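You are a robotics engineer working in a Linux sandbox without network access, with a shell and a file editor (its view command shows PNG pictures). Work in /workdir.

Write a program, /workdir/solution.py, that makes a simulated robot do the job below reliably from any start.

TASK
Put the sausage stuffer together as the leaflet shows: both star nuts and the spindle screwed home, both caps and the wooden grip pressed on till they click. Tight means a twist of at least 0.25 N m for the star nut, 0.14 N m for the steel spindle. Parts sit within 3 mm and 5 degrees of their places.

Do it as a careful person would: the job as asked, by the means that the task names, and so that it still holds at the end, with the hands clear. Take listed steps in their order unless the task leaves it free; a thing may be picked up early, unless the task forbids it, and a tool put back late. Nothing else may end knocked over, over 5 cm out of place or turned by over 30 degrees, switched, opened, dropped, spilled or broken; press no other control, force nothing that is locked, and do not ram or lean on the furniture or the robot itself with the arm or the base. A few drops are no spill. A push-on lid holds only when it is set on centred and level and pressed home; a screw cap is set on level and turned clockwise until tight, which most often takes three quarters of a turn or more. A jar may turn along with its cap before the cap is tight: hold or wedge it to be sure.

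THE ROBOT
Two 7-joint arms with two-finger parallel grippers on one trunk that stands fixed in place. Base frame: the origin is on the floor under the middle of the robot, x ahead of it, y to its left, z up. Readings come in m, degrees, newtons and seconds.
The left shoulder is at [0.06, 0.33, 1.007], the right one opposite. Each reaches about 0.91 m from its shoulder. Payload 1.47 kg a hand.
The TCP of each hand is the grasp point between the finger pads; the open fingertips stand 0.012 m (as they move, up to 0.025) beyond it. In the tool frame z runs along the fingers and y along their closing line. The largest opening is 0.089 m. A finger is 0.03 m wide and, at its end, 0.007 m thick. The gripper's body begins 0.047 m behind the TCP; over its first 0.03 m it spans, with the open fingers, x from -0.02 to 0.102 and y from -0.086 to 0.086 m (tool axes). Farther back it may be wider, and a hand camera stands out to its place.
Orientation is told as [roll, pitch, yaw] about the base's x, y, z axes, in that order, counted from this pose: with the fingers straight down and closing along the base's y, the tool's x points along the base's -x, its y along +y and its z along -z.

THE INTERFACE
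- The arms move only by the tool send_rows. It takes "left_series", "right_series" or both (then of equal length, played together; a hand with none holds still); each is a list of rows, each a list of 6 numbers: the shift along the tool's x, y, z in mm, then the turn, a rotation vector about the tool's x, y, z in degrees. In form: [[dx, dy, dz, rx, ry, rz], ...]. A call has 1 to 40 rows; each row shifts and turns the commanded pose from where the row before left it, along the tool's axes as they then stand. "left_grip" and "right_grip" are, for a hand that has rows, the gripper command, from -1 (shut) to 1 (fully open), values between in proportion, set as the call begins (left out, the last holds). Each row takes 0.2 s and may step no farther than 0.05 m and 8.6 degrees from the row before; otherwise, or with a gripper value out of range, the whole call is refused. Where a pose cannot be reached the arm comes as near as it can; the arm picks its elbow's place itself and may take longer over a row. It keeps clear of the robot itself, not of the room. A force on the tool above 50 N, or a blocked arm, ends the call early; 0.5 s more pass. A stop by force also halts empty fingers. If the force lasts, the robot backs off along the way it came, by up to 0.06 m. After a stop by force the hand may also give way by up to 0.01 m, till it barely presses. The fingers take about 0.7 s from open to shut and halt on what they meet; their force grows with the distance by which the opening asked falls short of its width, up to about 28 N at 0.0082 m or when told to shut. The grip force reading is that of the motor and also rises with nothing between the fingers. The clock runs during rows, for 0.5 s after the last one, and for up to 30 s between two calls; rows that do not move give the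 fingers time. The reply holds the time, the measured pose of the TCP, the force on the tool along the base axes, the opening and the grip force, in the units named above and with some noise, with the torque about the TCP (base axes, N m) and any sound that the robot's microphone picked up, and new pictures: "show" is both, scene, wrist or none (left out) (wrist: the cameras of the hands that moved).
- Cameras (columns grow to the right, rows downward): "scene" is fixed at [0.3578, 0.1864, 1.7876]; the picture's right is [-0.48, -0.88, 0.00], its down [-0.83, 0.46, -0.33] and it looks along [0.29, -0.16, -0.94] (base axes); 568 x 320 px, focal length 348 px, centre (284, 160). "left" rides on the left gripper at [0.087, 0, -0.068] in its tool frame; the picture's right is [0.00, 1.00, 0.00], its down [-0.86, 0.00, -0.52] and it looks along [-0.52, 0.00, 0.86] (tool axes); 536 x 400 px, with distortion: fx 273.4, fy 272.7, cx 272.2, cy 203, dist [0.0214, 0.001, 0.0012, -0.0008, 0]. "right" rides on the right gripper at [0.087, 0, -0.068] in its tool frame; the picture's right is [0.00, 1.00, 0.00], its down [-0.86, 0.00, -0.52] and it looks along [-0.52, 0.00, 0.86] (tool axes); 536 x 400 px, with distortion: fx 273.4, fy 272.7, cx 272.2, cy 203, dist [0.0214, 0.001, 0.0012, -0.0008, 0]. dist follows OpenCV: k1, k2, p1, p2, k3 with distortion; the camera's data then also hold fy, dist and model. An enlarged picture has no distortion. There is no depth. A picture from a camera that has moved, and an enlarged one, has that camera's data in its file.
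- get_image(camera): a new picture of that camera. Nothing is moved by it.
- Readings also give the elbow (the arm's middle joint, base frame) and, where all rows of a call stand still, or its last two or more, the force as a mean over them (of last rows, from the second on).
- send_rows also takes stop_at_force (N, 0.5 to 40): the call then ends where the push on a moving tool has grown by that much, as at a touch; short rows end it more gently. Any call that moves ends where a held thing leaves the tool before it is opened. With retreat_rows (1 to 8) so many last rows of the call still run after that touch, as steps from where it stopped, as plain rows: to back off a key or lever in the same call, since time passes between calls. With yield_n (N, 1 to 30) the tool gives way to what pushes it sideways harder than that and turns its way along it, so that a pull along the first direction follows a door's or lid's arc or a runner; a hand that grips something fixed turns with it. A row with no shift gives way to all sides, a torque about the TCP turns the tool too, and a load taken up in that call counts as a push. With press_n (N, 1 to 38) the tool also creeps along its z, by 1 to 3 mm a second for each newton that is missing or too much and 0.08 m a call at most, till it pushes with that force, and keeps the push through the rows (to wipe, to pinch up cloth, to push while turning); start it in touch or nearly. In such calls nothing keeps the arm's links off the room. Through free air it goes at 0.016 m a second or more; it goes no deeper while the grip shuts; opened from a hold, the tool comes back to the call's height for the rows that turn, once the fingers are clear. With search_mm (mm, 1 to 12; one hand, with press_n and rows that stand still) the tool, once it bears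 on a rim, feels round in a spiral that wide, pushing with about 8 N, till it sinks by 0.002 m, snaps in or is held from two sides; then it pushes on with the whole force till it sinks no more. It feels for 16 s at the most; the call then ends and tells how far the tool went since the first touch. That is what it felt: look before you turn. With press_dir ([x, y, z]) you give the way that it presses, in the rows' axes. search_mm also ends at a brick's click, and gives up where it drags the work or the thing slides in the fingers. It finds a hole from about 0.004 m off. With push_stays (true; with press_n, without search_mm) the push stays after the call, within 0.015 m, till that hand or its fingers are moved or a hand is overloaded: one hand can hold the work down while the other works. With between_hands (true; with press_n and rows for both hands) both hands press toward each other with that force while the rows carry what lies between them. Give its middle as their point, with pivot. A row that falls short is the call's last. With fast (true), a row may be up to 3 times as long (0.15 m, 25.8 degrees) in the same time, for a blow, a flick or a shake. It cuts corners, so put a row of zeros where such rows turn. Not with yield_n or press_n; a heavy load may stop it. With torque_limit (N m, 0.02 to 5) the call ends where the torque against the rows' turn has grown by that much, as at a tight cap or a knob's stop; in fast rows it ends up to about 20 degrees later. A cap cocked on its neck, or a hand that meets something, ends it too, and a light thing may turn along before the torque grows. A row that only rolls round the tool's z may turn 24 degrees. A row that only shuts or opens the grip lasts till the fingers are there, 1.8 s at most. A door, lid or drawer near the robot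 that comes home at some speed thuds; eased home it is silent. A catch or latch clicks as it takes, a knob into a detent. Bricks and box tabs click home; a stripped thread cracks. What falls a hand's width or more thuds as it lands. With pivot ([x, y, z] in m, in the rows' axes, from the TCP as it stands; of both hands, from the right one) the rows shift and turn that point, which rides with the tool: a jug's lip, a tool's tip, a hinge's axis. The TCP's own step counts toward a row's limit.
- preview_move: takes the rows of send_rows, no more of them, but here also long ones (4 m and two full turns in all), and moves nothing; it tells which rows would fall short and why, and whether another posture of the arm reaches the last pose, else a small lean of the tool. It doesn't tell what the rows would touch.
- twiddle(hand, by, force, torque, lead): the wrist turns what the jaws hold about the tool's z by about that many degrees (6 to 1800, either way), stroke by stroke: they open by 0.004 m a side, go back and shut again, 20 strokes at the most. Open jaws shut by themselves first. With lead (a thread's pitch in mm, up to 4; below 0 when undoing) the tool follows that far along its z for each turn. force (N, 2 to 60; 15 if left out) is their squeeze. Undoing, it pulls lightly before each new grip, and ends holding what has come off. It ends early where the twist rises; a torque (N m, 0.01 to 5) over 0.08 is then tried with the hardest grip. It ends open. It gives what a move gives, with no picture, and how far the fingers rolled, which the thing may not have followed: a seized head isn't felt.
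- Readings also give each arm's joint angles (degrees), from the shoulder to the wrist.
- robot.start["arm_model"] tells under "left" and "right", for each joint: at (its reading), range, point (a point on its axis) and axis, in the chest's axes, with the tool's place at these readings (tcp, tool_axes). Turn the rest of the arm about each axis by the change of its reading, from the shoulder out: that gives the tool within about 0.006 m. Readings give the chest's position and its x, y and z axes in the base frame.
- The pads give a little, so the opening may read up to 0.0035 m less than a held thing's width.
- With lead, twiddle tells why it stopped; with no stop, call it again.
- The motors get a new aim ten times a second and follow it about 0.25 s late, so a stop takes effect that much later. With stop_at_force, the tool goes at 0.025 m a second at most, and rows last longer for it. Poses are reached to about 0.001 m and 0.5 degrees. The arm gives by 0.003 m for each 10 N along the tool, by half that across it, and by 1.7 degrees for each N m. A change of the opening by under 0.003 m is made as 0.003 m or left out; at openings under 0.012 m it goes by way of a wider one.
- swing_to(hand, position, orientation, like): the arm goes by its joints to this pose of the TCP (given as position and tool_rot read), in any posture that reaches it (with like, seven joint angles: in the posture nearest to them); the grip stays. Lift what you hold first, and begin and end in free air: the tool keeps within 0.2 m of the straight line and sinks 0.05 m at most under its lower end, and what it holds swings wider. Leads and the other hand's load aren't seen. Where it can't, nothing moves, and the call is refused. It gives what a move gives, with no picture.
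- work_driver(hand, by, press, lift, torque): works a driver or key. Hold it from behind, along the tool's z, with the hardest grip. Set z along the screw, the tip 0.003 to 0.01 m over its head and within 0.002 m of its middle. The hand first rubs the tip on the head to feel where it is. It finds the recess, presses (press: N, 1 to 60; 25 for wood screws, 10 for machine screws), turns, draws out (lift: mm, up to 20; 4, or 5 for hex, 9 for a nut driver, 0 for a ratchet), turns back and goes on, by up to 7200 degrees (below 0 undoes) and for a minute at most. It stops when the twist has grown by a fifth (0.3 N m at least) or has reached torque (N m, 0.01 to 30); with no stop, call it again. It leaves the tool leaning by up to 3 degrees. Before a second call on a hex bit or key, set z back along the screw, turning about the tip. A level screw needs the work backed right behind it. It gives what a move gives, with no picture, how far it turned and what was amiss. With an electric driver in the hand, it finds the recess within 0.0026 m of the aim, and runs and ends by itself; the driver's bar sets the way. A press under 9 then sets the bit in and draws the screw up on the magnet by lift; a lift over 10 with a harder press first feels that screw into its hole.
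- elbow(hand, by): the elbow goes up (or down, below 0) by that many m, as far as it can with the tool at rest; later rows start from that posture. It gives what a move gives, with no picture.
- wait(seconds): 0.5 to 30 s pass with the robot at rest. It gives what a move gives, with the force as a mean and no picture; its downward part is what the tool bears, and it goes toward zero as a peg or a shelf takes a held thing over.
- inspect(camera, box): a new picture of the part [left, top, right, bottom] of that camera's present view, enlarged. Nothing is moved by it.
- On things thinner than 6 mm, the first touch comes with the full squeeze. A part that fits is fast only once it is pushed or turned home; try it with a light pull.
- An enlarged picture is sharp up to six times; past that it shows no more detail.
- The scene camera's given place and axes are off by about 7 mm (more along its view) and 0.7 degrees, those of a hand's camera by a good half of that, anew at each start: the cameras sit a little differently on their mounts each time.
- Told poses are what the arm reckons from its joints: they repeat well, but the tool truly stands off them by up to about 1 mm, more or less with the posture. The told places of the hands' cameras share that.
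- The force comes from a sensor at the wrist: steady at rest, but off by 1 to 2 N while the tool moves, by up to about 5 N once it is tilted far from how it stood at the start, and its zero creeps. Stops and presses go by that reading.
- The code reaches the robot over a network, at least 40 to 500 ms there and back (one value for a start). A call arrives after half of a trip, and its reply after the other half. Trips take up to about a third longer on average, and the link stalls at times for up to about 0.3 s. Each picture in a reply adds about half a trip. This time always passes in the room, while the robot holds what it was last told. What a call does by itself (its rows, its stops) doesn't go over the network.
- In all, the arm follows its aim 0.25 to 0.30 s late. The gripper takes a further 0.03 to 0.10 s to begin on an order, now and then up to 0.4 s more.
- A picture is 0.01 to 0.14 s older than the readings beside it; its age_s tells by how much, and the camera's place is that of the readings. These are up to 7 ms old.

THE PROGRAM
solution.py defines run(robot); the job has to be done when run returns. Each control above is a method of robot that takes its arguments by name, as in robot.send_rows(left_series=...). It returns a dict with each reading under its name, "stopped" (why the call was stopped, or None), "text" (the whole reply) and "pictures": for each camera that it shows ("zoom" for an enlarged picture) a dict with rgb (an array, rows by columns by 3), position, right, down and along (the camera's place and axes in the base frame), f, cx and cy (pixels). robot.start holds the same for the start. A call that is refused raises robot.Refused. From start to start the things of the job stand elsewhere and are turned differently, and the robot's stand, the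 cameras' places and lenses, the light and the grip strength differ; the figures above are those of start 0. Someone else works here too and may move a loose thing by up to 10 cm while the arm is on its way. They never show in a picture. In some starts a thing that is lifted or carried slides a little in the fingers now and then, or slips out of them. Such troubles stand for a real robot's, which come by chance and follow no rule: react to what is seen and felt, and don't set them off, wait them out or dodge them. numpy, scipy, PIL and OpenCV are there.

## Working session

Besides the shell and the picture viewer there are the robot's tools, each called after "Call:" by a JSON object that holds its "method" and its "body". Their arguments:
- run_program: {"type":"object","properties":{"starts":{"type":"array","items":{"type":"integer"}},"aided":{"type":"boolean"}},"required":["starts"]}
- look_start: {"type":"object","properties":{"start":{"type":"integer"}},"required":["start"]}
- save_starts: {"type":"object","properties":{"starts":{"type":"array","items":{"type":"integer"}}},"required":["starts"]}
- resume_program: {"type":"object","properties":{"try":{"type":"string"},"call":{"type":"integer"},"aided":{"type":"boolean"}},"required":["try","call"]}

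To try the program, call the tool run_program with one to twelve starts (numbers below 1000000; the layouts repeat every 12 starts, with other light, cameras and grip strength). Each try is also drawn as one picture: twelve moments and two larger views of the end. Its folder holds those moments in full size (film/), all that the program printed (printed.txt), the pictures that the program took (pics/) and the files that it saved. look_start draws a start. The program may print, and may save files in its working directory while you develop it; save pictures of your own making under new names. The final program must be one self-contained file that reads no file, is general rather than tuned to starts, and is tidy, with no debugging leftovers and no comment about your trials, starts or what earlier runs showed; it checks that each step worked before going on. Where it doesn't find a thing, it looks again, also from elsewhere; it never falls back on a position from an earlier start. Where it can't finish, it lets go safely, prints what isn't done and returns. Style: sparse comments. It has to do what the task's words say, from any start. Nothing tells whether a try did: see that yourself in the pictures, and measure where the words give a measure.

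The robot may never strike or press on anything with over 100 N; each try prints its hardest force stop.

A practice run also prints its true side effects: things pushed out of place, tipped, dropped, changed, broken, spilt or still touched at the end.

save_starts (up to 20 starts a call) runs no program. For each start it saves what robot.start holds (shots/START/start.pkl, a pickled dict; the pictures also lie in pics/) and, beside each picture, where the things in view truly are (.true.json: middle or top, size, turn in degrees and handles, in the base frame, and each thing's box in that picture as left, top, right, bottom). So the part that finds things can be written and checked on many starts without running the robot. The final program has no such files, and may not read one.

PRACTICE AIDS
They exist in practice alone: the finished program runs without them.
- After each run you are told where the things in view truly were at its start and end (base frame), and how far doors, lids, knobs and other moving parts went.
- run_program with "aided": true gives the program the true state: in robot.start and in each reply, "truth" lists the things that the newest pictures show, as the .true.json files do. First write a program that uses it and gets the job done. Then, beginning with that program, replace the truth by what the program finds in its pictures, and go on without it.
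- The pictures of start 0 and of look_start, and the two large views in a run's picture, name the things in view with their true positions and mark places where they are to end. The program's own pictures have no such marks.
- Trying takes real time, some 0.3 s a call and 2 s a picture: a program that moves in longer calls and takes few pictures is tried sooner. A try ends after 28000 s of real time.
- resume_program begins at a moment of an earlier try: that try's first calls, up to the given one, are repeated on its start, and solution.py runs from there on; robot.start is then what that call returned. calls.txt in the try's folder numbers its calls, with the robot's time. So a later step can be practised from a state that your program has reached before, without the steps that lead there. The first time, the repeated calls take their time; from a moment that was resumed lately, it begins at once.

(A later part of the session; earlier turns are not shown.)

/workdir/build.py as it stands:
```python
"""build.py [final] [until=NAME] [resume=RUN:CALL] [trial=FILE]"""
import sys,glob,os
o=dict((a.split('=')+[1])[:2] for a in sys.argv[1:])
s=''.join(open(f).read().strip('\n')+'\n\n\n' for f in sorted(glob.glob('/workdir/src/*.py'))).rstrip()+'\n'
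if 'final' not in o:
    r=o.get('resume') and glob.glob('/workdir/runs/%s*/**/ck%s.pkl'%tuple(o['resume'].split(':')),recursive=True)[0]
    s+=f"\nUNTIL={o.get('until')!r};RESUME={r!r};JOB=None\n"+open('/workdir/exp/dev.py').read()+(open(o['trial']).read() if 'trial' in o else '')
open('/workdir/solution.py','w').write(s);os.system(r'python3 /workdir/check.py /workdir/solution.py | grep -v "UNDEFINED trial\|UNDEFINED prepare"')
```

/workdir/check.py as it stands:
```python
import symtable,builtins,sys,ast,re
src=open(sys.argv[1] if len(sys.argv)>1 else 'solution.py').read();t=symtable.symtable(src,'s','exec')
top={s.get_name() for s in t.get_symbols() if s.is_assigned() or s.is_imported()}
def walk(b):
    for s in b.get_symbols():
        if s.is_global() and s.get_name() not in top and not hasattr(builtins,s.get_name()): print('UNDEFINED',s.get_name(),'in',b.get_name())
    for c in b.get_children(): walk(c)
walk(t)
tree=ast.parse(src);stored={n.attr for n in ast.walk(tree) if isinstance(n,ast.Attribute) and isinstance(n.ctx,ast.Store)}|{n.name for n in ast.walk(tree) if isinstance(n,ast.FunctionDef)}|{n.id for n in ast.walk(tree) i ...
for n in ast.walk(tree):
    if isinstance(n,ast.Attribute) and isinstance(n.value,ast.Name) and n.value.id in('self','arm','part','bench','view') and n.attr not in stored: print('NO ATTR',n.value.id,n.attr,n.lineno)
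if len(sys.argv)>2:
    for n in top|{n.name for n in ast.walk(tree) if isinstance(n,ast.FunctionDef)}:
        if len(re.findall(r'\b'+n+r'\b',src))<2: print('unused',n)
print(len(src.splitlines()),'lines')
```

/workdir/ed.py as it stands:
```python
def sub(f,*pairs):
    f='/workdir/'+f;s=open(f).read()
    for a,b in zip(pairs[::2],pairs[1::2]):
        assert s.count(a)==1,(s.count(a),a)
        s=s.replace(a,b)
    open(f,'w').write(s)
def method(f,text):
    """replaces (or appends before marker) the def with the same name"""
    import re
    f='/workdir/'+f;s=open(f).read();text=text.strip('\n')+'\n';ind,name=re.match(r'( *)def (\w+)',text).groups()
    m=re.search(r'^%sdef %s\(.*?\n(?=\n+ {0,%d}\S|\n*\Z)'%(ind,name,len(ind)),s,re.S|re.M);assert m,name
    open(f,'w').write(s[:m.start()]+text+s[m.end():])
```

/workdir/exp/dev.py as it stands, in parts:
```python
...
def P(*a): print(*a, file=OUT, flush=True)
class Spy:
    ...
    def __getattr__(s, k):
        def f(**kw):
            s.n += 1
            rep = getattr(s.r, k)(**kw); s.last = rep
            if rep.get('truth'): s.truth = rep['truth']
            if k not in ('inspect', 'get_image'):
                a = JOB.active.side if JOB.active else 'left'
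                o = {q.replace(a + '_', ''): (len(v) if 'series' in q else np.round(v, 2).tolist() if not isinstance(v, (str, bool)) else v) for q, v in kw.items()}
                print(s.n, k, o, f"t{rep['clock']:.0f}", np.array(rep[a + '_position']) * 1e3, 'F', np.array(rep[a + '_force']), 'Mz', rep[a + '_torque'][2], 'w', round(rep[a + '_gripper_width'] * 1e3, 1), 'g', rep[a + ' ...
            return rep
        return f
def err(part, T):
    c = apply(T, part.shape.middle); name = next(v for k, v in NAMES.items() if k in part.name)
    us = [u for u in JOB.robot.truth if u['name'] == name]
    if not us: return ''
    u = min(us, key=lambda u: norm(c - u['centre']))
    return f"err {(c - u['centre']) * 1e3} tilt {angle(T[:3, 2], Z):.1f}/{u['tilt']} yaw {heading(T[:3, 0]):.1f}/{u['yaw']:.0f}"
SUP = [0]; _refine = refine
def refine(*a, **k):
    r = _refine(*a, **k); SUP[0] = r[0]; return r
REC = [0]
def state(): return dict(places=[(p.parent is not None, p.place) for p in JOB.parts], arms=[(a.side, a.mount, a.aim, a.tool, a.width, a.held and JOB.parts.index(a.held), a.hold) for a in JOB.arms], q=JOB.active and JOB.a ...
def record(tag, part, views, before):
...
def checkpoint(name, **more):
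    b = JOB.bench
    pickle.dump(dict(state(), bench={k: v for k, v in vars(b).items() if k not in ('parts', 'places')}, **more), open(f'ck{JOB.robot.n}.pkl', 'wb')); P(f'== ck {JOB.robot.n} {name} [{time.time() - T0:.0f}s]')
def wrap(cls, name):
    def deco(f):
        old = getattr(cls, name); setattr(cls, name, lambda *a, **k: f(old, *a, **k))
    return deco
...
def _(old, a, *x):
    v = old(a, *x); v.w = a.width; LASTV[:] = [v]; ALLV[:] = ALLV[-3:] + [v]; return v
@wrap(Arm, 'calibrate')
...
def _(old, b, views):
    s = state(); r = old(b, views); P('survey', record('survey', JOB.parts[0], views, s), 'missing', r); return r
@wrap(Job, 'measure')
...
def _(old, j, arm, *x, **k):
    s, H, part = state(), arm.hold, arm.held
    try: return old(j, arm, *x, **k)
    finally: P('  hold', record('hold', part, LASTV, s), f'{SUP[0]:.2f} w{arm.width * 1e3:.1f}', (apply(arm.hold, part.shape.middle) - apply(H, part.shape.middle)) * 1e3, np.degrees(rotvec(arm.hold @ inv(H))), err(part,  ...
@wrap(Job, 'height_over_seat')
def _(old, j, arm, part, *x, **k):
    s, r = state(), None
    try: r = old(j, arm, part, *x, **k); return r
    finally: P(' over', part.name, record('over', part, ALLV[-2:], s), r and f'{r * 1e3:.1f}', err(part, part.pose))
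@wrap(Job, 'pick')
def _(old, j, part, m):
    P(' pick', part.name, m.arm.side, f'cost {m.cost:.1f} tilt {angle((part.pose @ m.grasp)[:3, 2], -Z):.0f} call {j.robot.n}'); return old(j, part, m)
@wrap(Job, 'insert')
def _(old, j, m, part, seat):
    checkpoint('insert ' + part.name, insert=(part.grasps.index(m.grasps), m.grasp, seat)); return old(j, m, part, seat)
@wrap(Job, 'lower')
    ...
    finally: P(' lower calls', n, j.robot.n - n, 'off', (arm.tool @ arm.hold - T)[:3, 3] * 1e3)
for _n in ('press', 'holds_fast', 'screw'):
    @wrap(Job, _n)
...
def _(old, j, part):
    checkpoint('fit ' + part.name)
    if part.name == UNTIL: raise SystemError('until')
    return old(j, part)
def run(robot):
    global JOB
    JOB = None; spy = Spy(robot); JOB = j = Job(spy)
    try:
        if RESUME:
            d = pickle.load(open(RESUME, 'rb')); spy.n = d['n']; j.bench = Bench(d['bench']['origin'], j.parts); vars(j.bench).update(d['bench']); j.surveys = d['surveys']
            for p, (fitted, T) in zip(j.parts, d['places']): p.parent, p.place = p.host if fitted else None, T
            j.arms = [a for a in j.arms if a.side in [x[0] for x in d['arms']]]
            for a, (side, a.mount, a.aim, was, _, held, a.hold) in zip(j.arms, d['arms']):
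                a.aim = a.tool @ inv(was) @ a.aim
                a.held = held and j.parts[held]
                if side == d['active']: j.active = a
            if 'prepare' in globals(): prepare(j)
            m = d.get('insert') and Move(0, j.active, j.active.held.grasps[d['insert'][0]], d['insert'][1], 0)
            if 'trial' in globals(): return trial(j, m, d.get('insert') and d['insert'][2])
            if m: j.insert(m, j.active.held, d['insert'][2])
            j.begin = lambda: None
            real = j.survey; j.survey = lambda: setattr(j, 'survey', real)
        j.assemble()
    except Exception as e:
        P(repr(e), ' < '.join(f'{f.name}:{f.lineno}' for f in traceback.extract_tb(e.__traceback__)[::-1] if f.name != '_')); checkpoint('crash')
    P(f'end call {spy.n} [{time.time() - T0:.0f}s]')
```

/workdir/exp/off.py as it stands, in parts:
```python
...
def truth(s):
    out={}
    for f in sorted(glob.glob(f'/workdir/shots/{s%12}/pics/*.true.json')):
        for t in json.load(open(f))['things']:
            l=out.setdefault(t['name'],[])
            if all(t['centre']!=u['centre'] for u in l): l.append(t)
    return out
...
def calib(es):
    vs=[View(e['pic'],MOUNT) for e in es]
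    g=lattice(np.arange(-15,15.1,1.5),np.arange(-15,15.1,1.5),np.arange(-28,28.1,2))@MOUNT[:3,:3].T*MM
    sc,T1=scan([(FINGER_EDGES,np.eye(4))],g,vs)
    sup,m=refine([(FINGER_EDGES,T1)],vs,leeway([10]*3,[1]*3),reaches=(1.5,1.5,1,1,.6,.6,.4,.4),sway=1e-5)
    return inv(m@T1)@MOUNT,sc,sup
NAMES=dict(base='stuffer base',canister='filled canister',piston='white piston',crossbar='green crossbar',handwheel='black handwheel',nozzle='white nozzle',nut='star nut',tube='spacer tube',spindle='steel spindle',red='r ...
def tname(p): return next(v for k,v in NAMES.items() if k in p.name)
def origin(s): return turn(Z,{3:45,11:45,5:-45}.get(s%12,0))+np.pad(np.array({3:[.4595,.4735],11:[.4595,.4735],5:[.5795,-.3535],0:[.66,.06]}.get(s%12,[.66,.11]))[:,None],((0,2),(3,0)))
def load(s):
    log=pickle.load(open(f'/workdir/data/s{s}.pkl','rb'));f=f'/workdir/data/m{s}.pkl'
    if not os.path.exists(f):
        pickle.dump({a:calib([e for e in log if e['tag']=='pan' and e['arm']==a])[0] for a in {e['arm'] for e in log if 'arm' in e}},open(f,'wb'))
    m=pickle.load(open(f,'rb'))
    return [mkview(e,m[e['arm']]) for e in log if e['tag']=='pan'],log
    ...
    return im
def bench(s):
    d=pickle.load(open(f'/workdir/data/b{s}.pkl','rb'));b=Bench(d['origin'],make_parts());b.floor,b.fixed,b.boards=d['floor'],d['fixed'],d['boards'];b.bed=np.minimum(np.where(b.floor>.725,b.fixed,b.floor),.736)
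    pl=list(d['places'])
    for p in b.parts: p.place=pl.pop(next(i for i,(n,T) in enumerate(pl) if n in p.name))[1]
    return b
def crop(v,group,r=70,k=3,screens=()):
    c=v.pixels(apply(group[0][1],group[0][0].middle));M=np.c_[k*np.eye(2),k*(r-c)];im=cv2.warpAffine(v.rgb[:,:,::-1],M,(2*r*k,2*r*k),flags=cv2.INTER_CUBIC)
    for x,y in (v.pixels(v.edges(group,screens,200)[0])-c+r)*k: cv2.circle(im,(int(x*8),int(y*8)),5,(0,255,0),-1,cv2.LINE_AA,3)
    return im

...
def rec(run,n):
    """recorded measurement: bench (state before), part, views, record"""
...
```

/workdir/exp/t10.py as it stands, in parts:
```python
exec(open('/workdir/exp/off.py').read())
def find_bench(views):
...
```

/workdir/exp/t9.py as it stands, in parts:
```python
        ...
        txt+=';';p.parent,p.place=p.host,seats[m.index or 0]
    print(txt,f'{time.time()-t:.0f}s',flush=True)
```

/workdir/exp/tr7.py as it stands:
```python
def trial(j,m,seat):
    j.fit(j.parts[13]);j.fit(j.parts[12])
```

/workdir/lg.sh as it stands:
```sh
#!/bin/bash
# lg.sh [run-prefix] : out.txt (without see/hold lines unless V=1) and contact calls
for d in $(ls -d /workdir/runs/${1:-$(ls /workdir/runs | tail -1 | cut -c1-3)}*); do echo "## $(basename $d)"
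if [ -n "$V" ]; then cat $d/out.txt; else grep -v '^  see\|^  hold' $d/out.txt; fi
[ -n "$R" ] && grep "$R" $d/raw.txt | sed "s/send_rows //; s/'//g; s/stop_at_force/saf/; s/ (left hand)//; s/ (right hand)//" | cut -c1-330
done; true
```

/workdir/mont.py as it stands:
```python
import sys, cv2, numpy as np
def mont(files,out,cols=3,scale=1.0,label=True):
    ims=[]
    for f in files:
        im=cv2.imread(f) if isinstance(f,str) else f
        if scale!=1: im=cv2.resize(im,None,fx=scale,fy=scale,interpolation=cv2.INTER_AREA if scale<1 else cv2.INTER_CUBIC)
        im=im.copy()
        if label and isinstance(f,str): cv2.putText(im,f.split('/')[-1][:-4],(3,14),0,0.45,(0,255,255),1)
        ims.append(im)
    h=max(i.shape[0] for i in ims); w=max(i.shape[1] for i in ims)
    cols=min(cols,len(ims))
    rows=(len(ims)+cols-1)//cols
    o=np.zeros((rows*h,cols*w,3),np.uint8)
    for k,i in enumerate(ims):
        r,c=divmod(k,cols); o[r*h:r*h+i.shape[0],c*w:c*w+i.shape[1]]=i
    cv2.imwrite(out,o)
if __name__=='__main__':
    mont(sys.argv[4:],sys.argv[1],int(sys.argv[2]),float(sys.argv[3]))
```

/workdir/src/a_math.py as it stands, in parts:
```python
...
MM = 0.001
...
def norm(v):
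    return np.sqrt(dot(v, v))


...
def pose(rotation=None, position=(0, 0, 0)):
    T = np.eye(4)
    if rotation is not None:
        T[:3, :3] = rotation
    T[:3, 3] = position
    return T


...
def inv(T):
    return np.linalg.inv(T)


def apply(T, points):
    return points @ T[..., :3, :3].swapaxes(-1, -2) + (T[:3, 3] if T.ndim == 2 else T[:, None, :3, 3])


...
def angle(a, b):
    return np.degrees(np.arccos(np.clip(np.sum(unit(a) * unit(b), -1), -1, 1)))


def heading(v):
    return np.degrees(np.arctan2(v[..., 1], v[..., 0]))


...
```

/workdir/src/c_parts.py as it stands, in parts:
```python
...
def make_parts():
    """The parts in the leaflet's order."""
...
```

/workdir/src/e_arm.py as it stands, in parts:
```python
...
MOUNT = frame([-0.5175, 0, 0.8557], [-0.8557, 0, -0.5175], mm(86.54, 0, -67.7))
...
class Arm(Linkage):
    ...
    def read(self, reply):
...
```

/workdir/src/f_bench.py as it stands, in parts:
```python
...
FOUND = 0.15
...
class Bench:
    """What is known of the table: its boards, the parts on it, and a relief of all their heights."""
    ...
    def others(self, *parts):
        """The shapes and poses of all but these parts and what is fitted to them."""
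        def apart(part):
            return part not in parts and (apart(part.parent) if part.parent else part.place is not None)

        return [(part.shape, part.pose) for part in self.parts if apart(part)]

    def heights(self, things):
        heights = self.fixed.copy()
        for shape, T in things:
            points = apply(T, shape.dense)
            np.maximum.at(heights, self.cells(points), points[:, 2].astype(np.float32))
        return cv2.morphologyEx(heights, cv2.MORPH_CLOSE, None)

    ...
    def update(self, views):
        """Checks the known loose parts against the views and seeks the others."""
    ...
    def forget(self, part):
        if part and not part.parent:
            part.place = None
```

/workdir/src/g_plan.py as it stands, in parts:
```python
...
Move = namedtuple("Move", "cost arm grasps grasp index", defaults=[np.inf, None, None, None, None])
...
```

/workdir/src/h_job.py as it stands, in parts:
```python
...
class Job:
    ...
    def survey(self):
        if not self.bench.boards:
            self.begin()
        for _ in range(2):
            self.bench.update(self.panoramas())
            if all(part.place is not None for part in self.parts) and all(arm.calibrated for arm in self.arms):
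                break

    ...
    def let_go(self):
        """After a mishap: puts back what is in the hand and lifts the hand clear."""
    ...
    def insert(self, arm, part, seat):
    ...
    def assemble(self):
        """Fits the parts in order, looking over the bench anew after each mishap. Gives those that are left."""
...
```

```bash
cd /workdir && cat > /tmp/e.py <<'EOF'
import sys,re; sys.path.insert(0,'/workdir')
from ed import *
s=open('/workdir/src/d_vision.py').read()
s=re.sub(r'    def ground\(.*?\n\n','',s,count=1,flags=re.S);open('/workdir/src/d_vision.py','w').write(s)
sub('exp/off.py','return inv(m@T1)@MOUNT,sc,sup','return inv(m)@MOUNT,sc,sup')
sub('exp/dev.py',"@wrap(Job, 'height_over_seat')","@wrap(Job, 'check')","s, r = state(), None\n","s, r, n = state(), None, len(ALLV)\n","ALLV[:] = ALLV[-3:] + [v];","ALLV[:] = [None] * len(ALLV[:-3]) + ALLV[-3:] + [v];",
"ALLV[-2:], s), r and f'{r * 1e3:.1f}',","ALLV[n:], s), f'views {len(ALLV) - n} sup {CHK[0]:.2f} dz {(CHK[1][2, 3] - T[2, 3]) * 1e3:.1f}',","    try: r = old(j, arm, part, *x, **k); return r","    CHK[:] = 0, part.pose; T = part.pose\n    try: r = old(j, arm, part, *x, **k); return r",
"SUP[0] = r[0]; return r","SUP[0] = r[0]; CHK[:] = max(CHK, r, key=first); return r","SUP = [0];","SUP = [0]; CHK = [0, None];",
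'''def _(old, j, m, part, seat):
    checkpoint('insert ' + part.name, insert=(part.grasps.index(m.grasps), m.grasp, seat)); return old(j, m, part, seat)''','''def _(old, j, arm, part, seat):
    checkpoint('insert ' + part.name, insert=[seat]); return old(j, arm, part, seat)''',
"'missing', r)","'missing', [p.name for p in JOB.parts if p.place is None], 'off', [(p.name, e) for p in JOB.parts if not p.parent and p.place is not None for e in [err(p, p.pose, 4)] if e])",
"def err(part, T):","def err(part, T, least=0):","    return f\"err","    if norm(c - u['centre']) < least * MM: return ''\n    return f\"err",
"if rep.get('truth'): s.truth = rep['truth']","if rep.get('truth'): s.truth = rep['truth'] + [u for u in s.truth if not any(u['name'] == w['name'] and (u['name'] not in ('star nut', 'spacer tube') or norm(np.subtract(u['centre'], w['centre'])) < .015) for w in rep['truth'])][:40]",
"q=JOB.active and JOB.active.q,","q=JOB.active and JOB.active.q, fast=[p.fast for p in JOB.parts], more=[(a.mount_support, a.held_width, a.room) for a in JOB.arms], done=list(DONE),","REC = [0]","REC = [0]; DONE = []",
"('press', 'holds_fast', 'screw')","('press', 'holds_fast', 'screw', 'tighten', 'push_home', 'set_down', 'let_go')",
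'''    checkpoint('fit ' + part.name)
    if part.name == UNTIL: raise SystemError('until')
    return old(j, part)''','''    if j.parts.index(part) in DONE: return
    checkpoint('fit ' + part.name)
    if part.name == UNTIL: raise SystemError('until')
    try: old(j, part)
    except (Trouble, j.robot.Refused) as e:
        P('TROUBLE', e, where(e)); j.bench.forget(getattr(e, 'part', None)); checkpoint('trouble', trouble=1); TROUBLES.append(e)
        if len(TROUBLES) > MOST: raise SystemError('troubles')
        raise
    DONE.append(j.parts.index(part))
TROUBLES = []
@wrap(Arm, 'swing')
def _(old, a, *x):
    r = old(a, *x); P(' swing', a.side, r, a.robot.n); return r
def where(e): return ' < '.join(f'{f.name}:{f.lineno}' for f in traceback.extract_tb(e.__traceback__)[::-1] if f.name not in ('_', '<lambda>'))''',
"P(repr(e), ' < '.join(f'{f.name}:{f.lineno}' for f in traceback.extract_tb(e.__traceback__)[::-1] if f.name != '_'))","P(repr(e), where(e))",
'''            m = d.get('insert') and Move(0, j.active, j.active.held.grasps[d['insert'][0]], d['insert'][1], 0)
            if 'trial' in globals(): return trial(j, m, d.get('insert') and d['insert'][2])
            if m: j.insert(m, j.active.held, d['insert'][2])
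            j.begin = lambda: None
            real = j.survey; j.survey = lambda: setattr(j, 'survey', real)
        j.assemble()''','''            if 'trial' in globals(): return trial(j, d.get('insert'))
            if d.get('insert'): j.insert(j.active, j.active.held, *d['insert'])
            if d.get('trouble'): j.let_go(); j.survey()
        left = j.assemble(); P('LEFT', [p.name for p in left]); print('left', [p.name for p in left])''',
"            if 'prepare' in","            DONE[:] = d['done']\n            for p, p.fast in zip(j.parts, d['fast']): pass\n            for a, (a.mount_support, a.held_width, a.room) in zip(j.arms, d['more']): pass\n            if 'prepare' in",
"    P(' pick', part.name, m.arm.side,","    if m.arm: P(' pick', part.name, m.arm.side,","call {j.robot.n}'); return old(j, part, m)","call {j.robot.n}')\n    return old(j, part, m)",
"s, H, part = state(), arm.hold, arm.held","s, H, part = state(), arm.hold, arm.held; CHK[0] = 0","f'{SUP[0]:.2f} w{","f'{CHK[0]:.2f} w{")
sub('build.py',"JOB=None","JOB=None;MOST={o.get('most',4)}")
EOF
python3 /tmp/e.py; python3 - <<'EOF'
import pickle
for s in (1,6,9,10,4):
    l=pickle.load(open(f'/workdir/data/s{s}.pkl','rb'));print(s,[e['tag'] for e in l])
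EOF
python3 -c "
import json;d=json.load(open('/workdir/shots/1/pics/000_scene.true.json'));print(d['things'][0]);print([t for t in d['things'] if 'spindle' in t['name'] or 'nozzle' in t['name']])"; df -h /workdir | tail -1; du -sh runs
```

```text
1 ['scene', 'pan', 'finger', 'finger', 'pan', 'finger', 'finger', 'pan', 'finger', 'finger', 'pan', 'finger', 'finger', 'pan', 'finger', 'finger', 'truth']
6 ['scene', 'pan', 'finger', 'finger', 'pan', 'finger', 'finger', 'pan', 'finger', 'finger', 'pan', 'finger', 'finger', 'pan', 'finger', 'finger', 'truth']
9 ['scene', 'pan', 'finger', 'finger', 'pan', 'finger', 'finger', 'pan', 'finger', 'finger', 'pan', 'finger', 'finger', 'pan', 'finger', 'finger', 'truth']
10 ['scene', 'pan', 'finger', 'finger', 'pan', 'finger', 'finger', 'pan', 'finger', 'finger', 'pan', 'finger', 'finger', 'pan', 'finger', 'finger', 'truth']
4 ['scene', 'pan', 'finger', 'finger', 'pan', 'finger', 'finger', 'pan', 'finger', 'finger', 'pan', 'finger', 'finger', 'pan', 'finger', 'finger', 'truth']
{'name': 'stuffer base', 'centre': [0.727, 0.121, 0.805], 'size': [0.22, 0.136, 0.169], 'yaw': -91.0, 'tilt': 0, 'foot_top_z': [0.72, 0.889], 'box': [241, 81, 325, 137]}
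[{'name': 'white nozzle', 'centre': [0.772, 0.49, 0.738], 'size': [0.034, 0.087, 0.034], 'yaw': -105.0, 'tilt': 1, 'foot_top_z': [0.72, 0.755], 'box': [144, 64, 165, 96]}, {'name': 'steel spindle', 'centre': [0.705, -0.26, 0.741], 'size': [0.032, 0.032, 0.11], 'yaw': 147.0, 'tilt': 82, 'foot_top_z': [0.714, 0.767], 'box': [405, 114, 438, 140]}]
/dev/vda        252G  2.9G   79G   4% /
1.3G	runs
```

```bash
cd /workdir && cat > exp/t6.py <<'EOF'
exec(open('/workdir/exp/off.py').read())
cv2.setNumThreads(1)
RES=[];_r=Bench.rated
def rated(b,p,*a):
    r=_r(b,p,*a);RES.append((p,*r));return r
Bench.rated=rated
for a in sys.argv[1:]:
    if a.isdigit() and len(a)<3: s=int(a);vs,log=load(s);b=Bench(origin(s),make_parts())
    else:
        f=sorted(glob.glob(f'/workdir/runs/{a}/r*_survey.pkl'))[0];b,_,vs,d=rec(0,f);s=int(a.split('start')[1])%12;b=Bench(b.origin,make_parts())
    tr=truth(s);t=time.time();RES.clear()
    b.update(vs);E=[];txt=''
    for p in b.parts:
        R=sorted([r[1:] for r in RES if r[0] is p],key=lambda r:-r[0]) or [(0,None)]
        if p.place is None: txt+=f' {p.name} NOT FOUND {R[0][0]:.2f};';continue
        c=apply(p.pose,p.shape.middle);u=min(tr[tname(p)],key=lambda u:norm(c-u['centre']));e=(c-u['centre'])*1e3;E.append(e)
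        alt=[r[0] for r in R if min(norm(apply(r[1],p.shape.middle)-w['centre']) for w in tr[tname(p)])>.008]
        tilt=angle(p.pose[:3,2],Z);tilt=abs(tilt-90) if 'noz' in p.name else tilt;yaw=(heading(p.pose[:3,0])-u['yaw']+180)%360-180
        txt+=f' {p.name[:4]} {R[0][0]:.2f}'.replace('0.','.')+(f'/{max(alt):.2f}'.replace('0.','.') if alt and max(alt)>.08 else '')
        if norm(e-np.median(E,0))>1.8 or abs(tilt-u['tilt'])>2.5 or (p.folds==1 and abs(yaw)>3): txt+=f" <<{e.round(1)} tilt {tilt:.0f}/{u['tilt']} yaw {yaw:.0f}>>"
        txt+=';'
    print(a,'bias',np.median(E,0).round(1),'leaflet',(b.fixed[300:,:]>.9).any(),f'{time.time()-t:.0f}s',txt,flush=True)
    h=b.heights(b.others());cv2.imwrite(f'v/h{s}.png',cv2.applyColorMap(np.uint8(255*np.sqrt(np.clip((h-.72)/.3,0,1)))[::-1,::-1],cv2.COLORMAP_TURBO))
    pickle.dump(dict(bench={k:v for k,v in vars(b).items() if k not in('parts','places')},places=[p.place for p in b.parts]),open(f'data/b{s}.pkl','wb'))
EOF
python3 - <<'EOF'
import sys; sys.path.insert(0,'/workdir')
from ed import *
s=open('/workdir/exp/off.py').read();i=s.index('def bench(s)');j=s.index('def crop')
open('/workdir/exp/off.py','w').write(s[:i]+'''def bench(s,parts=None):
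    d=pickle.load(open(f'/workdir/data/b{s}.pkl','rb'));b=Bench(d['bench']['origin'],parts or make_parts());vars(b).update(d['bench'])
    for p,p.place in zip(b.parts,d['places']): pass
    return b
'''+s[j:])
EOF
export OMP_NUM_THREADS=1 OPENBLAS_NUM_THREADS=1; (python3 exp/t6.py 0 1 2 3 4 5 > o1.txt 2>&1 & python3 exp/t6.py 6 7 8 9 10 11 > o2.txt 2>&1; wait); cat o1.txt o2.txt
```

```text
0 bias [0.  0.6 0. ] leaflet True 56s  base .50; cani .43/.33; nozz .43/.16; vent .49/.20; pist .54; tube .50/.28; tube .50/.28; cros .41; star .48; star .44; spin .27/.20 <<[-3.6  2.2 -0.3] tilt 82/82 yaw -110>>; hand .48; red  .29/.18 <<[ 0.2  0.8 -0. ] tilt 90/86 yaw 168>>; wood .29;
Traceback (most recent call last):
  File "/workdir/exp/t6.py", line 12, in <module>
    b.update(vs);E=[];txt=''
    ~~~~~~~~^^^^
  File "/workdir/src/f_bench.py", line 193, in update
    self.map_boards(views)
    ~~~~~~~~~~~~~~~^^^^^^^
  File "/workdir/src/f_bench.py", line 165, in map_boards
    raise Trouble("a board was not found")
Trouble: a board was not found
Traceback (most recent call last):
  File "/workdir/exp/t6.py", line 12, in <module>
    b.update(vs);E=[];txt=''
    ~~~~~~~~^^^^
  File "/workdir/src/f_bench.py", line 193, in update
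    self.map_boards(views)
    ~~~~~~~~~~~~~~~^^^^^^^
  File "/workdir/src/f_bench.py", line 165, in map_boards
    raise Trouble("a board was not found")
Trouble: a board was not found
```

```bash
cd /workdir && cat > /tmp/a.py <<'EOF'
exec(open('/workdir/exp/off.py').read())
ims=[]
for s in (1,6,9,10):
    vs,log=load(s)
    print(s,[np.round(calib([e for e in log if e['tag']=='pan' and e['arm']==a])[1:],2) for a in('left','right')],[round(e['w']*1e3) for e in log if e['tag']=='pan'])
    ims+=[v.rgb[:,:,::-1] for v in vs[:4]]
mont(ims,'v/a.png',4,.3)
EOF
python3 /tmp/a.py; ls -la data/s*.pkl
```

```text
1 [array([0.82, 0.94]), array([0., 0.])] [89, 89, 89, 89, 89]
6 [array([0.89, 0.92]), array([0., 0.])] [89, 89, 89, 89, 89]
9 [array([0.86, 0.92]), array([0., 0.])] [89, 89, 89, 89, 89]
10 [array([0.86, 0.9 ]), array([0., 0.])] [89, 89, 89, 89, 89]
-rw-r--r-- 1 agent agent 18686786 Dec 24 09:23 data/s0.pkl
-rw-r--r-- 1 agent agent 18686913 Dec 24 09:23 data/s1.pkl
-rw-r--r-- 1 agent agent 18686774 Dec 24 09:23 data/s10.pkl
-rw-r--r-- 1 agent agent 18686795 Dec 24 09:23 data/s11.pkl
-rw-r--r-- 1 agent agent 18686795 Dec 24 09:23 data/s2.pkl
-rw-r--r-- 1 agent agent 18686525 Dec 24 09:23 data/s3.pkl
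-rw-r--r-- 1 agent agent 18686795 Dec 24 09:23 data/s4.pkl
-rw-r--r-- 1 agent agent 18686911 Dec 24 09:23 data/s5.pkl
-rw-r--r-- 1 agent agent 18686774 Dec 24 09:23 data/s6.pkl
-rw-r--r-- 1 agent agent 18686795 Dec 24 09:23 data/s7.pkl
-rw-r--r-- 1 agent agent 18686795 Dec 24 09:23 data/s8.pkl
-rw-r--r-- 1 agent agent 18686774 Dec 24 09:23 data/s9.pkl
```

View /workdir/v/a.png

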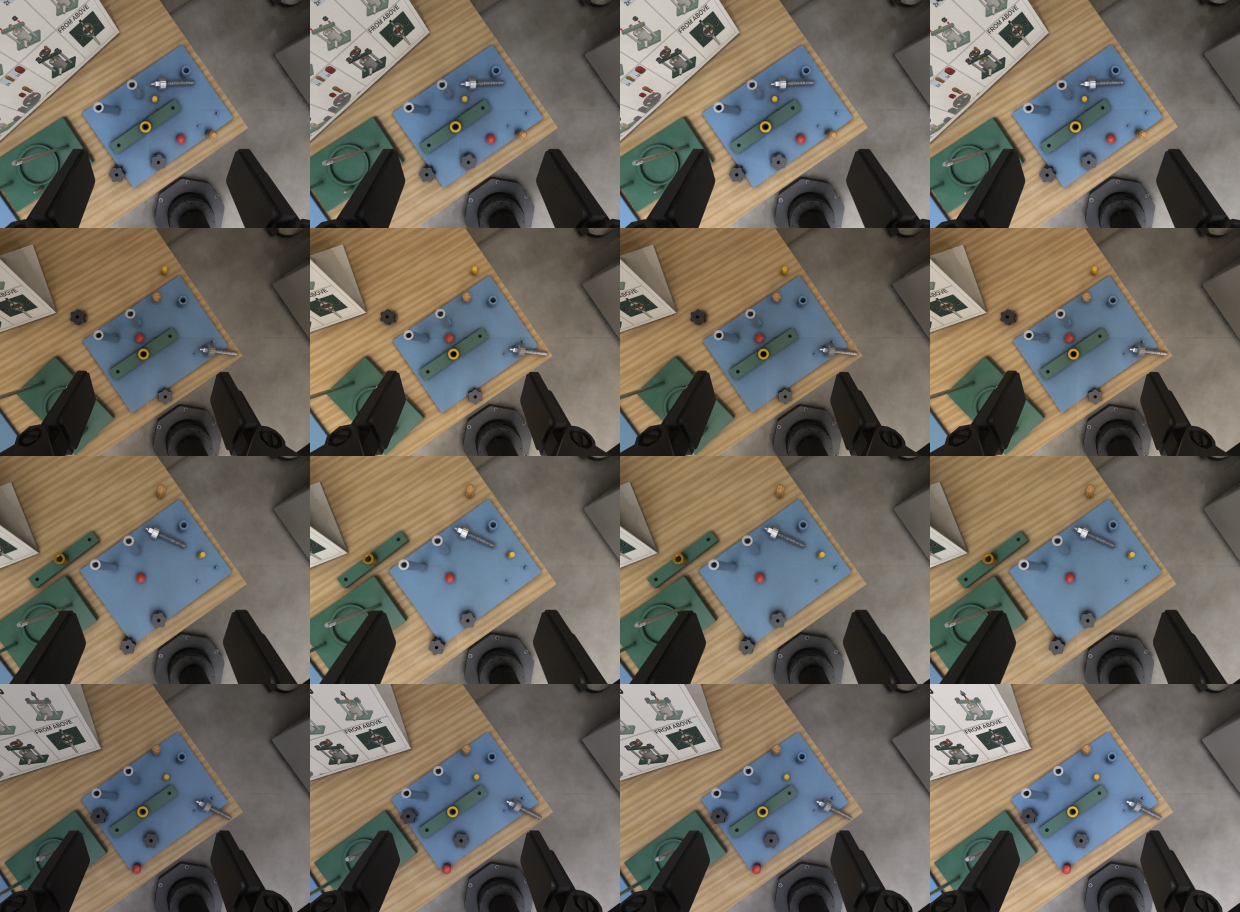

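```bash
cd /workdir && rm data/[sm]{1,6,9,10}.pkl; python3 build.py until=canister
```

```text
1763 lines
```

Call:
{"method": "run_program", "body": {"starts": [121,126,129,130,131], "aided": true}}

```text
start 121: the program ran to its end; ended at 68 s after 45 calls; force stops 0; side effects: none; picture: runs/026_start121/film.png
truly, at the start (base frame, m): stuffer base middle [0.727, 0.121, 0.805], turned -91.0 degrees; filled canister middle [0.697, 0.405, 0.778], turned -90.0 degrees; white nozzle middle [0.772, 0.49, 0.738], turned -105.0 degrees; white piston middle [0.557, 0.302, 0.746], turned -2.0 degrees; green crossbar middle [0.655, -0.145, 0.744], turned -90.0 degrees; spacer tube middle [0.73, -0.105, 0.793], turned -90.0 degrees; spacer tube middle [0.73, -0.175, 0.793], turned -90.0 degrees; black handwheel middle [0.6, 0.505, 0.741], turned -90.0 degrees; star nut middle [0.599, -0.02, 0.73], turned 175.0 degrees; star nut middle [0.567, -0.121, 0.738], turned -102.0 degrees; yellow vent cap middle [0.698, -0.201, 0.741], turned -104.0 degrees; steel spindle middle [0.705, -0.26, 0.741], turned 147.0 degrees; red wheel cap middle [0.58, -0.198, 0.737], turned -90.0 degrees; wooden grip middle [0.55, -0.264, 0.748], turned -117.0 degrees; press parts board middle [0.66, -0.185, 0.739], turned -90.0 degrees; canister board middle [0.66, 0.405, 0.728], turned -90.0 degrees
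truly, at the end (base frame, m): stuffer base middle [0.727, 0.121, 0.805], turned -91.0 degrees; filled canister middle [0.697, 0.405, 0.778], turned -90.0 degrees; white nozzle middle [0.772, 0.49, 0.738], turned -105.0 degrees; white piston middle [0.557, 0.302, 0.746], turned -2.0 degrees; green crossbar middle [0.655, -0.145, 0.744], turned -90.0 degrees; spacer tube middle [0.73, -0.105, 0.793], turned -90.0 degrees; spacer tube middle [0.73, -0.175, 0.793], turned -90.0 degrees; black handwheel middle [0.6, 0.505, 0.741], turned -90.0 degrees; star nut middle [0.599, -0.02, 0.73], turned 175.0 degrees; star nut middle [0.567, -0.121, 0.738], turned -102.0 degrees; yellow vent cap middle [0.698, -0.201, 0.741], turned -104.0 degrees; steel spindle middle [0.705, -0.26, 0.741], turned 147.0 degrees; red wheel cap middle [0.58, -0.198, 0.737], turned -90.0 degrees; wooden grip middle [0.55, -0.264, 0.748], turned -117.0 degrees; canister board middle [0.66, 0.405, 0.728], turned -90.0 degrees

start 126: the program ran to its end; ended at 64 s after 45 calls; force stops 0; side effects: none; picture: runs/026_start126/film.png
truly, at the start (base frame, m): stuffer base middle [0.659, 0.096, 0.805], turned 9.0 degrees; filled canister middle [0.682, 0.399, 0.778], turned -88.0 degrees; white nozzle middle [0.713, 0.511, 0.74], turned 138.0 degrees; white piston middle [0.553, 0.277, 0.746], turned 71.0 degrees; green crossbar middle [0.655, -0.145, 0.744], turned -90.0 degrees; spacer tube middle [0.73, -0.105, 0.793], turned -90.0 degrees; spacer tube middle [0.73, -0.175, 0.793], turned -90.0 degrees; black handwheel middle [0.582, 0.496, 0.741], turned -88.0 degrees; star nut middle [0.828, -0.058, 0.73], turned 142.0 degrees; star nut middle [0.535, -0.128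, 0.73], turned -151.0 degrees; yellow vent cap middle [0.804, -0.31, 0.733], turned -88.0 degrees; steel spindle middle [0.551, -0.307, 0.738], turned 135.0 degrees; red wheel cap middle [0.695, -0.158, 0.737], turned 97.0 degrees; wooden grip middle [0.754, -0.251, 0.748], turned 103.0 degrees; press parts board middle [0.66, -0.185, 0.739], turned -90.0 degrees
truly, at the end (base frame, m): stuffer base middle [0.659, 0.096, 0.805], turned 9.0 degrees; filled canister middle [0.682, 0.399, 0.778], turned -88.0 degrees; white nozzle middle [0.713, 0.511, 0.74], turned 138.0 degrees; white piston middle [0.553, 0.277, 0.746], turned 71.0 degrees; green crossbar middle [0.655, -0.145, 0.744], turned -90.0 degrees; spacer tube middle [0.73, -0.105, 0.793], turned -90.0 degrees; spacer tube middle [0.73, -0.175, 0.793], turned -90.0 degrees; black handwheel middle [0.582, 0.496, 0.741], turned -88.0 degrees; star nut middle [0.828, -0.058, 0.73], turned 142.0 degrees; star nut middle [0.535, -0.128, 0.73], turned -151.0 degrees; yellow vent cap middle [0.804, -0.31, 0.733], turned -88.0 degrees; steel spindle middle [0.551, -0.307, 0.738], turned 135.0 degrees; red wheel cap middle [0.695, -0.158, 0.737], turned 97.0 degrees; wooden grip middle [0.754, -0.251, 0.748], turned 103.0 degrees; canister board middle [0.645, 0.398, 0.728], turned -88.0 degrees

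start 129: the program ran to its end; ended at 70 s after 45 calls; force stops 0; side effects: none; picture: runs/026_start129/film.png
truly, at the start (base frame, m): stuffer base middle [0.715, 0.11, 0.805], turned -90.0 degrees; filled canister middle [0.696, 0.408, 0.778], turned -88.0 degrees; white nozzle middle [0.715, 0.514, 0.745], turned -88.0 degrees; white piston middle [0.571, 0.259, 0.746], turned 68.0 degrees; green crossbar middle [0.817, -0.018, 0.736], turned -88.0 degrees; spacer tube middle [0.731, -0.107, 0.793], turned -89.0 degrees; spacer tube middle [0.732, -0.177, 0.793], turned -89.0 degrees; black handwheel middle [0.595, 0.505, 0.741], turned -88.0 degrees; star nut middle [0.553, -0.025, 0.73], turned 67.0 degrees; star nut middle [0.563, -0.124, 0.738], turned 5.0 degrees; yellow vent cap middle [0.631, -0.3, 0.741], turned -61.0 degrees; steel spindle middle [0.717, -0.253, 0.741], turned 120.0 degrees; red wheel cap middle [0.671, -0.147, 0.737], turned 81.0 degrees; wooden grip middle [0.815, -0.308, 0.74], turned -3.0 degrees; press parts board middle [0.662, -0.188, 0.739], turned -89.0 degrees
truly, at the end (base frame, m): stuffer base middle [0.715, 0.11, 0.805], turned -90.0 degrees; filled canister middle [0.696, 0.408, 0.778], turned -88.0 degrees; white nozzle middle [0.715, 0.514, 0.745], turned -88.0 degrees; white piston middle [0.571, 0.259, 0.746], turned 68.0 degrees; green crossbar middle [0.817, -0.018, 0.736], turned -88.0 degrees; spacer tube middle [0.731, -0.107, 0.793], turned -89.0 degrees; spacer tube middle [0.732, -0.177, 0.793], turned -89.0 degrees; black handwheel middle [0.595, 0.505, 0.741], turned -88.0 degrees; star nut middle [0.553, -0.025, 0.73], turned 67.0 degrees; star nut middle [0.563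, -0.124, 0.738], turned 5.0 degrees; yellow vent cap middle [0.631, -0.3, 0.741], turned -61.0 degrees; steel spindle middle [0.717, -0.253, 0.741], turned 120.0 degrees; red wheel cap middle [0.671, -0.147, 0.737], turned 81.0 degrees; wooden grip middle [0.815, -0.308, 0.74], turned -3.0 degrees; canister board middle [0.659, 0.407, 0.728], turned -88.0 degrees

start 130: the program ran to its end; ended at 100 s after 67 calls; force stops 0; side effects: none; picture: runs/026_start130/film.png
truly, at the start (base frame, m): stuffer base middle [0.687, 0.103, 0.805], turned -88.0 degrees; filled canister middle [0.687, 0.402, 0.778], turned -91.0 degrees; white nozzle middle [0.713, 0.506, 0.745], turned -91.0 degrees; white piston middle [0.617, 0.282, 0.746], turned 159.0 degrees; green crossbar middle [0.655, -0.145, 0.744], turned -90.0 degrees; spacer tube middle [0.73, -0.105, 0.793], turned -90.0 degrees; spacer tube middle [0.73, -0.175, 0.793], turned -90.0 degrees; black handwheel middle [0.593, 0.504, 0.741], turned -91.0 degrees; star nut middle [0.585, -0.12, 0.738], turned 168.0 degrees; star nut middle [0.709, -0.048, 0.738], turned -176.0 degrees; yellow vent cap middle [0.692, -0.242, 0.741], turned 149.0 degrees; steel spindle middle [0.555, -0.294, 0.738], turned 117.0 degrees; red wheel cap middle [0.547, -0.049, 0.737], turned -32.0 degrees; wooden grip middle [0.761, -0.26, 0.748], turned 133.0 degrees; canister board middle [0.65, 0.403, 0.728], turned -91.0 degrees; press parts board middle [0.66, -0.185, 0.739], turned -90.0 degrees
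truly, at the end (base frame, m): stuffer base middle [0.687, 0.103, 0.805], turned -88.0 degrees; filled canister middle [0.687, 0.402, 0.778], turned -91.0 degrees; white nozzle middle [0.713, 0.506, 0.745], turned -91.0 degrees; white piston middle [0.617, 0.282, 0.746], turned 159.0 degrees; green crossbar middle [0.655, -0.145, 0.744], turned -90.0 degrees; spacer tube middle [0.73, -0.105, 0.793], turned -90.0 degrees; spacer tube middle [0.73, -0.175, 0.793], turned -90.0 degrees; black handwheel middle [0.593, 0.504, 0.741], turned -91.0 degrees; star nut middle [0.585, -0.12, 0.738], turned 168.0 degrees; star nut middle [0.709, -0.048, 0.738], turned -176.0 degrees; steel spindle middle [0.555, -0.294, 0.738], turned 117.0 degrees; red wheel cap middle [0.547, -0.049, 0.737], turned -32.0 degrees; canister board middle [0.65, 0.403, 0.728], turned -91.0 degrees

start 131: the program ran to its end; ended at 97 s after 75 calls; force stops 0; side effects: none; picture: runs/026_start131/film.png
truly, at the start (base frame, m): stuffer base middle [0.476, 0.501, 0.805], turned 62.0 degrees; filled canister middle [0.277, 0.708, 0.778], turned -45.0 degrees; white nozzle middle [0.216, 0.811, 0.74], turned -158.0 degrees; white piston middle [0.273, 0.544, 0.746], turned 88.0 degrees; green crossbar middle [0.658, 0.297, 0.744], turned 133.0 degrees; spacer tube middle [0.661, 0.371, 0.793], turned -45.0 degrees; spacer tube middle [0.711, 0.322, 0.793], turned -45.0 degrees; black handwheel middle [0.151, 0.641, 0.741], turned 63.0 degrees; star nut middle [0.692, 0.468, 0.73], turned 106.0 degrees; star nut middle [0.547, 0.232, 0.738], turned 148.0 degrees; yellow vent cap middle [0.645, 0.14, 0.741], turned 42.0 degrees; steel spindle middle [0.748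, 0.173, 0.741], turned 16.0 degrees; red wheel cap middle [0.605, 0.252, 0.737], turned 126.0 degrees; wooden grip middle [0.665, 0.174, 0.748], turned -43.0 degrees; press parts board middle [0.668, 0.265, 0.739], turned -45.0 degrees; canister board middle [0.251, 0.682, 0.728], turned -45.0 degrees
truly, at the end (base frame, m): stuffer base middle [0.476, 0.501, 0.805], turned 62.0 degrees; filled canister middle [0.277, 0.708, 0.778], turned -45.0 degrees; white nozzle middle [0.216, 0.811, 0.74], turned -158.0 degrees; white piston middle [0.273, 0.544, 0.746], turned 88.0 degrees; green crossbar middle [0.658, 0.297, 0.744], turned 133.0 degrees; spacer tube middle [0.661, 0.371, 0.793], turned -45.0 degrees; spacer tube middle [0.711, 0.322, 0.793], turned -45.0 degrees; black handwheel middle [0.151, 0.641, 0.741], turned 63.0 degrees; star nut middle [0.692, 0.468, 0.73], turned 106.0 degrees; star nut middle [0.547, 0.232, 0.738], turned 148.0 degrees; yellow vent cap middle [0.645, 0.14, 0.741], turned 42.0 degrees; steel spindle middle [0.748, 0.173, 0.741], turned 16.0 degrees; red wheel cap middle [0.605, 0.252, 0.737], turned 126.0 degrees; wooden grip middle [0.665, 0.174, 0.748], turned -43.0 degrees; canister board middle [0.251, 0.682, 0.728], turned -45.0 degrees
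```

```bash
cd /workdir; ./lg.sh
```

```text
## 026_start121
 let_go calls 0 0 None
 swing right True 4
mount right [-3.7  1.7  0.3] [ 0.5 -0.6 -5. ] 0.92
mount left [-1.3  0.1 -9.4] [3.2 3.1 0. ] 0.85
survey r1 missing [] off [('spindle', 'err [371.9  12.   -8.3] tilt 82.3/82 yaw 29.6/147')]
== ck 45 fit canister [183s]
SystemError('until') assemble:1623 < run:1760
== ck 45 crash [183s]
end call 45 [183s]
## 026_start126
 let_go calls 0 0 None
 swing right True 4
mount right [-2.6  1.5  9.4] [  1.6  -3.7 -10.1] 0.93
mount left [ 1.1 -5.6  1.3] [ 4.1 -1.2  1.2] 0.79
survey r1 missing [] off []
== ck 45 fit canister [176s]
SystemError('until') assemble:1623 < run:1760
== ck 45 crash [176s]
end call 45 [176s]
## 026_start129
 let_go calls 0 0 None
 swing right True 4
mount right [-1.2  1.9 -4.4] [4.3 5.7 1.8] 0.91
mount left [ 2.  -0.2  0.7] [-6.3 -4.3  0.4] 0.83
survey r1 missing [] off []
== ck 45 fit canister [188s]
SystemError('until') assemble:1623 < run:1760
== ck 45 crash [188s]
end call 45 [188s]
## 026_start130
 let_go calls 0 0 None
 swing right True 6
mount right [ 0.2 -0.8 11.1] [ 5.9 -8.4  1. ] 0.93
mount left [ 1.6 -1.1 -3.4] [2.1 6.3 1.4] 0.87
survey r1 missing [] off []
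== ck 67 fit canister [208s]
SystemError('until') assemble:1623 < run:1760
== ck 67 crash [208s]
end call 67 [208s]
## 026_start131
 let_go calls 0 0 None
 swing right True 5
mount left [-2.6  0.2  0.6] [-0.7  3.6 -2.1] 0.90
survey r1 missing [] off []
== ck 75 fit canister [210s]
SystemError('until') assemble:1623 < run:1760
== ck 75 crash [210s]
end call 75 [210s]
```

```bash
cd /workdir && export OMP_NUM_THREADS=1 OPENBLAS_NUM_THREADS=1; (python3 exp/t6.py 026_start121 026_start126 2 3 4 5 > o1.txt 2>&1 & python3 exp/t6.py 7 8 11 026_start129 026_start130 026_start131 > o2.txt 2>&1; wait); cat o1.txt o2.txt; python3 - <<'EOF'
import sys,glob;sys.path.insert(0,'/workdir')
from mont import *
mont([f'v/h{i}.png' for i in range(12)],'v/a.png',4,.36)
mont([sorted(glob.glob(f'runs/026_start{s}/pics/*scene.png'))[1] for s in (121,130,131)],'v/b.png',3,.8)
EOF
```

```text
026_start121 bias [-0.8  1.3 -0.1] leaflet True 62s  base .43; cani .32/.22; nozz .41; vent .21; pist .47; tube .34/.27; tube .34/.27; cros .32; star .38/.15; star .35/.16; spin .38/.38 <<[371.9  12.   -8.3] tilt 82/82 yaw -117>>; hand .47; red  .28 <<[-2.   1.5 -3.1] tilt 103/0 yaw 85>>; wood .21/.08;
026_start126 bias [ 0.8 -0.9 -0. ] leaflet True 62s  base .47/.23; cani .34/.23; nozz .36/.15; vent .44/.21; pist .38 <<[ 1.3 -0.9 -0.3] tilt 0/0 yaw -5>>; tube .52/.17; tube .44/.17; cros .35; star .41; star .40; spin .33/.15; hand .49; red  .38; wood .27;
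2 bias [-0.2 -0.9  0. ] leaflet True 58s  base .45; cani .41/.31; nozz .38/.09; vent .27/.15 <<[-0.6  0.2  1.5] tilt 3/0 yaw 81>>; pist .41; tube .38/.19; tube .35/.19; cros .36; star .35; star .34; spin .22/.13 <<[ 3.1 -1.5 -0.3] tilt 82/82 yaw -61>>; hand .45; red  .32/.20; wood .18;
3 bias [ 0.   1.  -0.1] leaflet False 59s  base .47; cani .38/.30; nozz .46/.35; vent .42/.13 <<[-1.   1.5 -0. ] tilt 0/0 yaw 3>>; pist .51; tube .49/.49 <<[-153.6  402.2  -64. ] tilt 90/0 yaw 103>>; tube .46/.44 <<[-0.8  1.1  0. ] tilt 0/0 yaw 90>>; cros .37; star .30; star .30/.09; spin .44/.27; hand .48; red  .28 <<[-1.5  0.6 -3.5] tilt 80/86 yaw 63>>; wood .22;
4 bias [-0.6 -0.2  0. ] leaflet True 56s  base .47; cani .41/.32; nozz .41/.14; vent .32/.16; pist .47; tube .47/.14; tube .47/.14; cros .40; star .41; star .40; spin .29/.19 <<[2.  3.2 0.4] tilt 76/76 yaw -136>>; hand .41; red  .39; wood .20/.15;
5 bias [ 1.   0.4 -0.1] leaflet True 61s  base .54; cani .42/.33; nozz .44/.13 <<[ 1.1  0.3 -0.4] tilt 8/17 yaw 32>>; vent .30/.24; pist .51; tube .41/.11; tube .41/.12; cros .38; star .41; star .38/.13; spin .27/.12 <<[ 2.9  0.2 -0.2] tilt 82/82 yaw -113>>; hand .44; red  .35/.18; wood .21/.11;
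7 bias [-0.2 -0.6 -0. ] leaflet True 57s  base .49; cani .41/.30; nozz .33/.19; vent .34/.22; pist .51; tube .42/.18; tube .42/.18; cros .41; star .44; star .37; spin .27/.22 <<[ 0.1  1.7 -0.1] tilt 83/82 yaw -53>>; hand .40; red  .25 <<[ 0.2 -0.8 -0. ] tilt 90/86 yaw -10>>; wood .20;
8 bias [-0.  -0.5 -0. ] leaflet True 59s  base .37; cani .39/.29; nozz .31/.25; vent .21/.13 <<[-1.5  1.4  3.4] tilt 1/0 yaw -59>>; pist .46; tube .29/.12; tube .24/.12; cros .27; star .29; star .28 <<[3.  0.  0.1] tilt 0/0 yaw -179>>; spin .27/.27 <<[  3.2  -5.4 -10.8] tilt 79/82 yaw -75>>; hand .52; red  .33 <<[ 3.5 -0.6 -0. ] tilt 0/0 yaw -22>>; wood .19/.18 <<[-2.  -0.2 -0. ] tilt 0/0 yaw 30>>;
11 bias [-0.6  0.  -0. ] leaflet False 61s  base .47; cani .39/.30; nozz .39/.21; vent .29/.10; pist .53; tube .53/.15; tube .52/.15; cros .48; star .42; star .40/.10; spin .29/.18 <<[-2.7 -0.  -0.3] tilt 82/82 yaw -66>>; hand .45; red  .46; wood .27;
026_start129 bias [-0.3  0.2 -0. ] leaflet True 62s  base .50; cani .36/.26; nozz .48/.10; vent .27/.09; pist .46; tube .55/.11; tube .51/.11; cros .48; star .40; star .38/.15; spin .30/.23 <<[ 1.2 -0.7 -3.3] tilt 81/82 yaw -144>>; hand .48; red  .45; wood .43/.15;
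026_start130 bias [ 1.   0.7 -0.1] leaflet True 59s  base .42; cani .35/.30; nozz .43/.10; vent .24/.12; pist .51; tube .50/.28; tube .46/.28; cros .34; star .39; star .37; spin .24/.13 <<[ 3.4 -0.5  0.3] tilt 76/76 yaw -121>>; hand .42; red  .37; wood .26;
026_start131 bias [ 0.5  0.1 -0.1] leaflet True 63s  base .50; cani .32/.24; nozz .40/.19; vent .30/.10; pist .52; tube .56/.16; tube .55/.32; cros .39; star .44; star .42/.13; spin .26/.24 <<[ 2.3  0.1 -0.2] tilt 82/82 yaw -87>>; hand .43; red  .41; wood .25;
```

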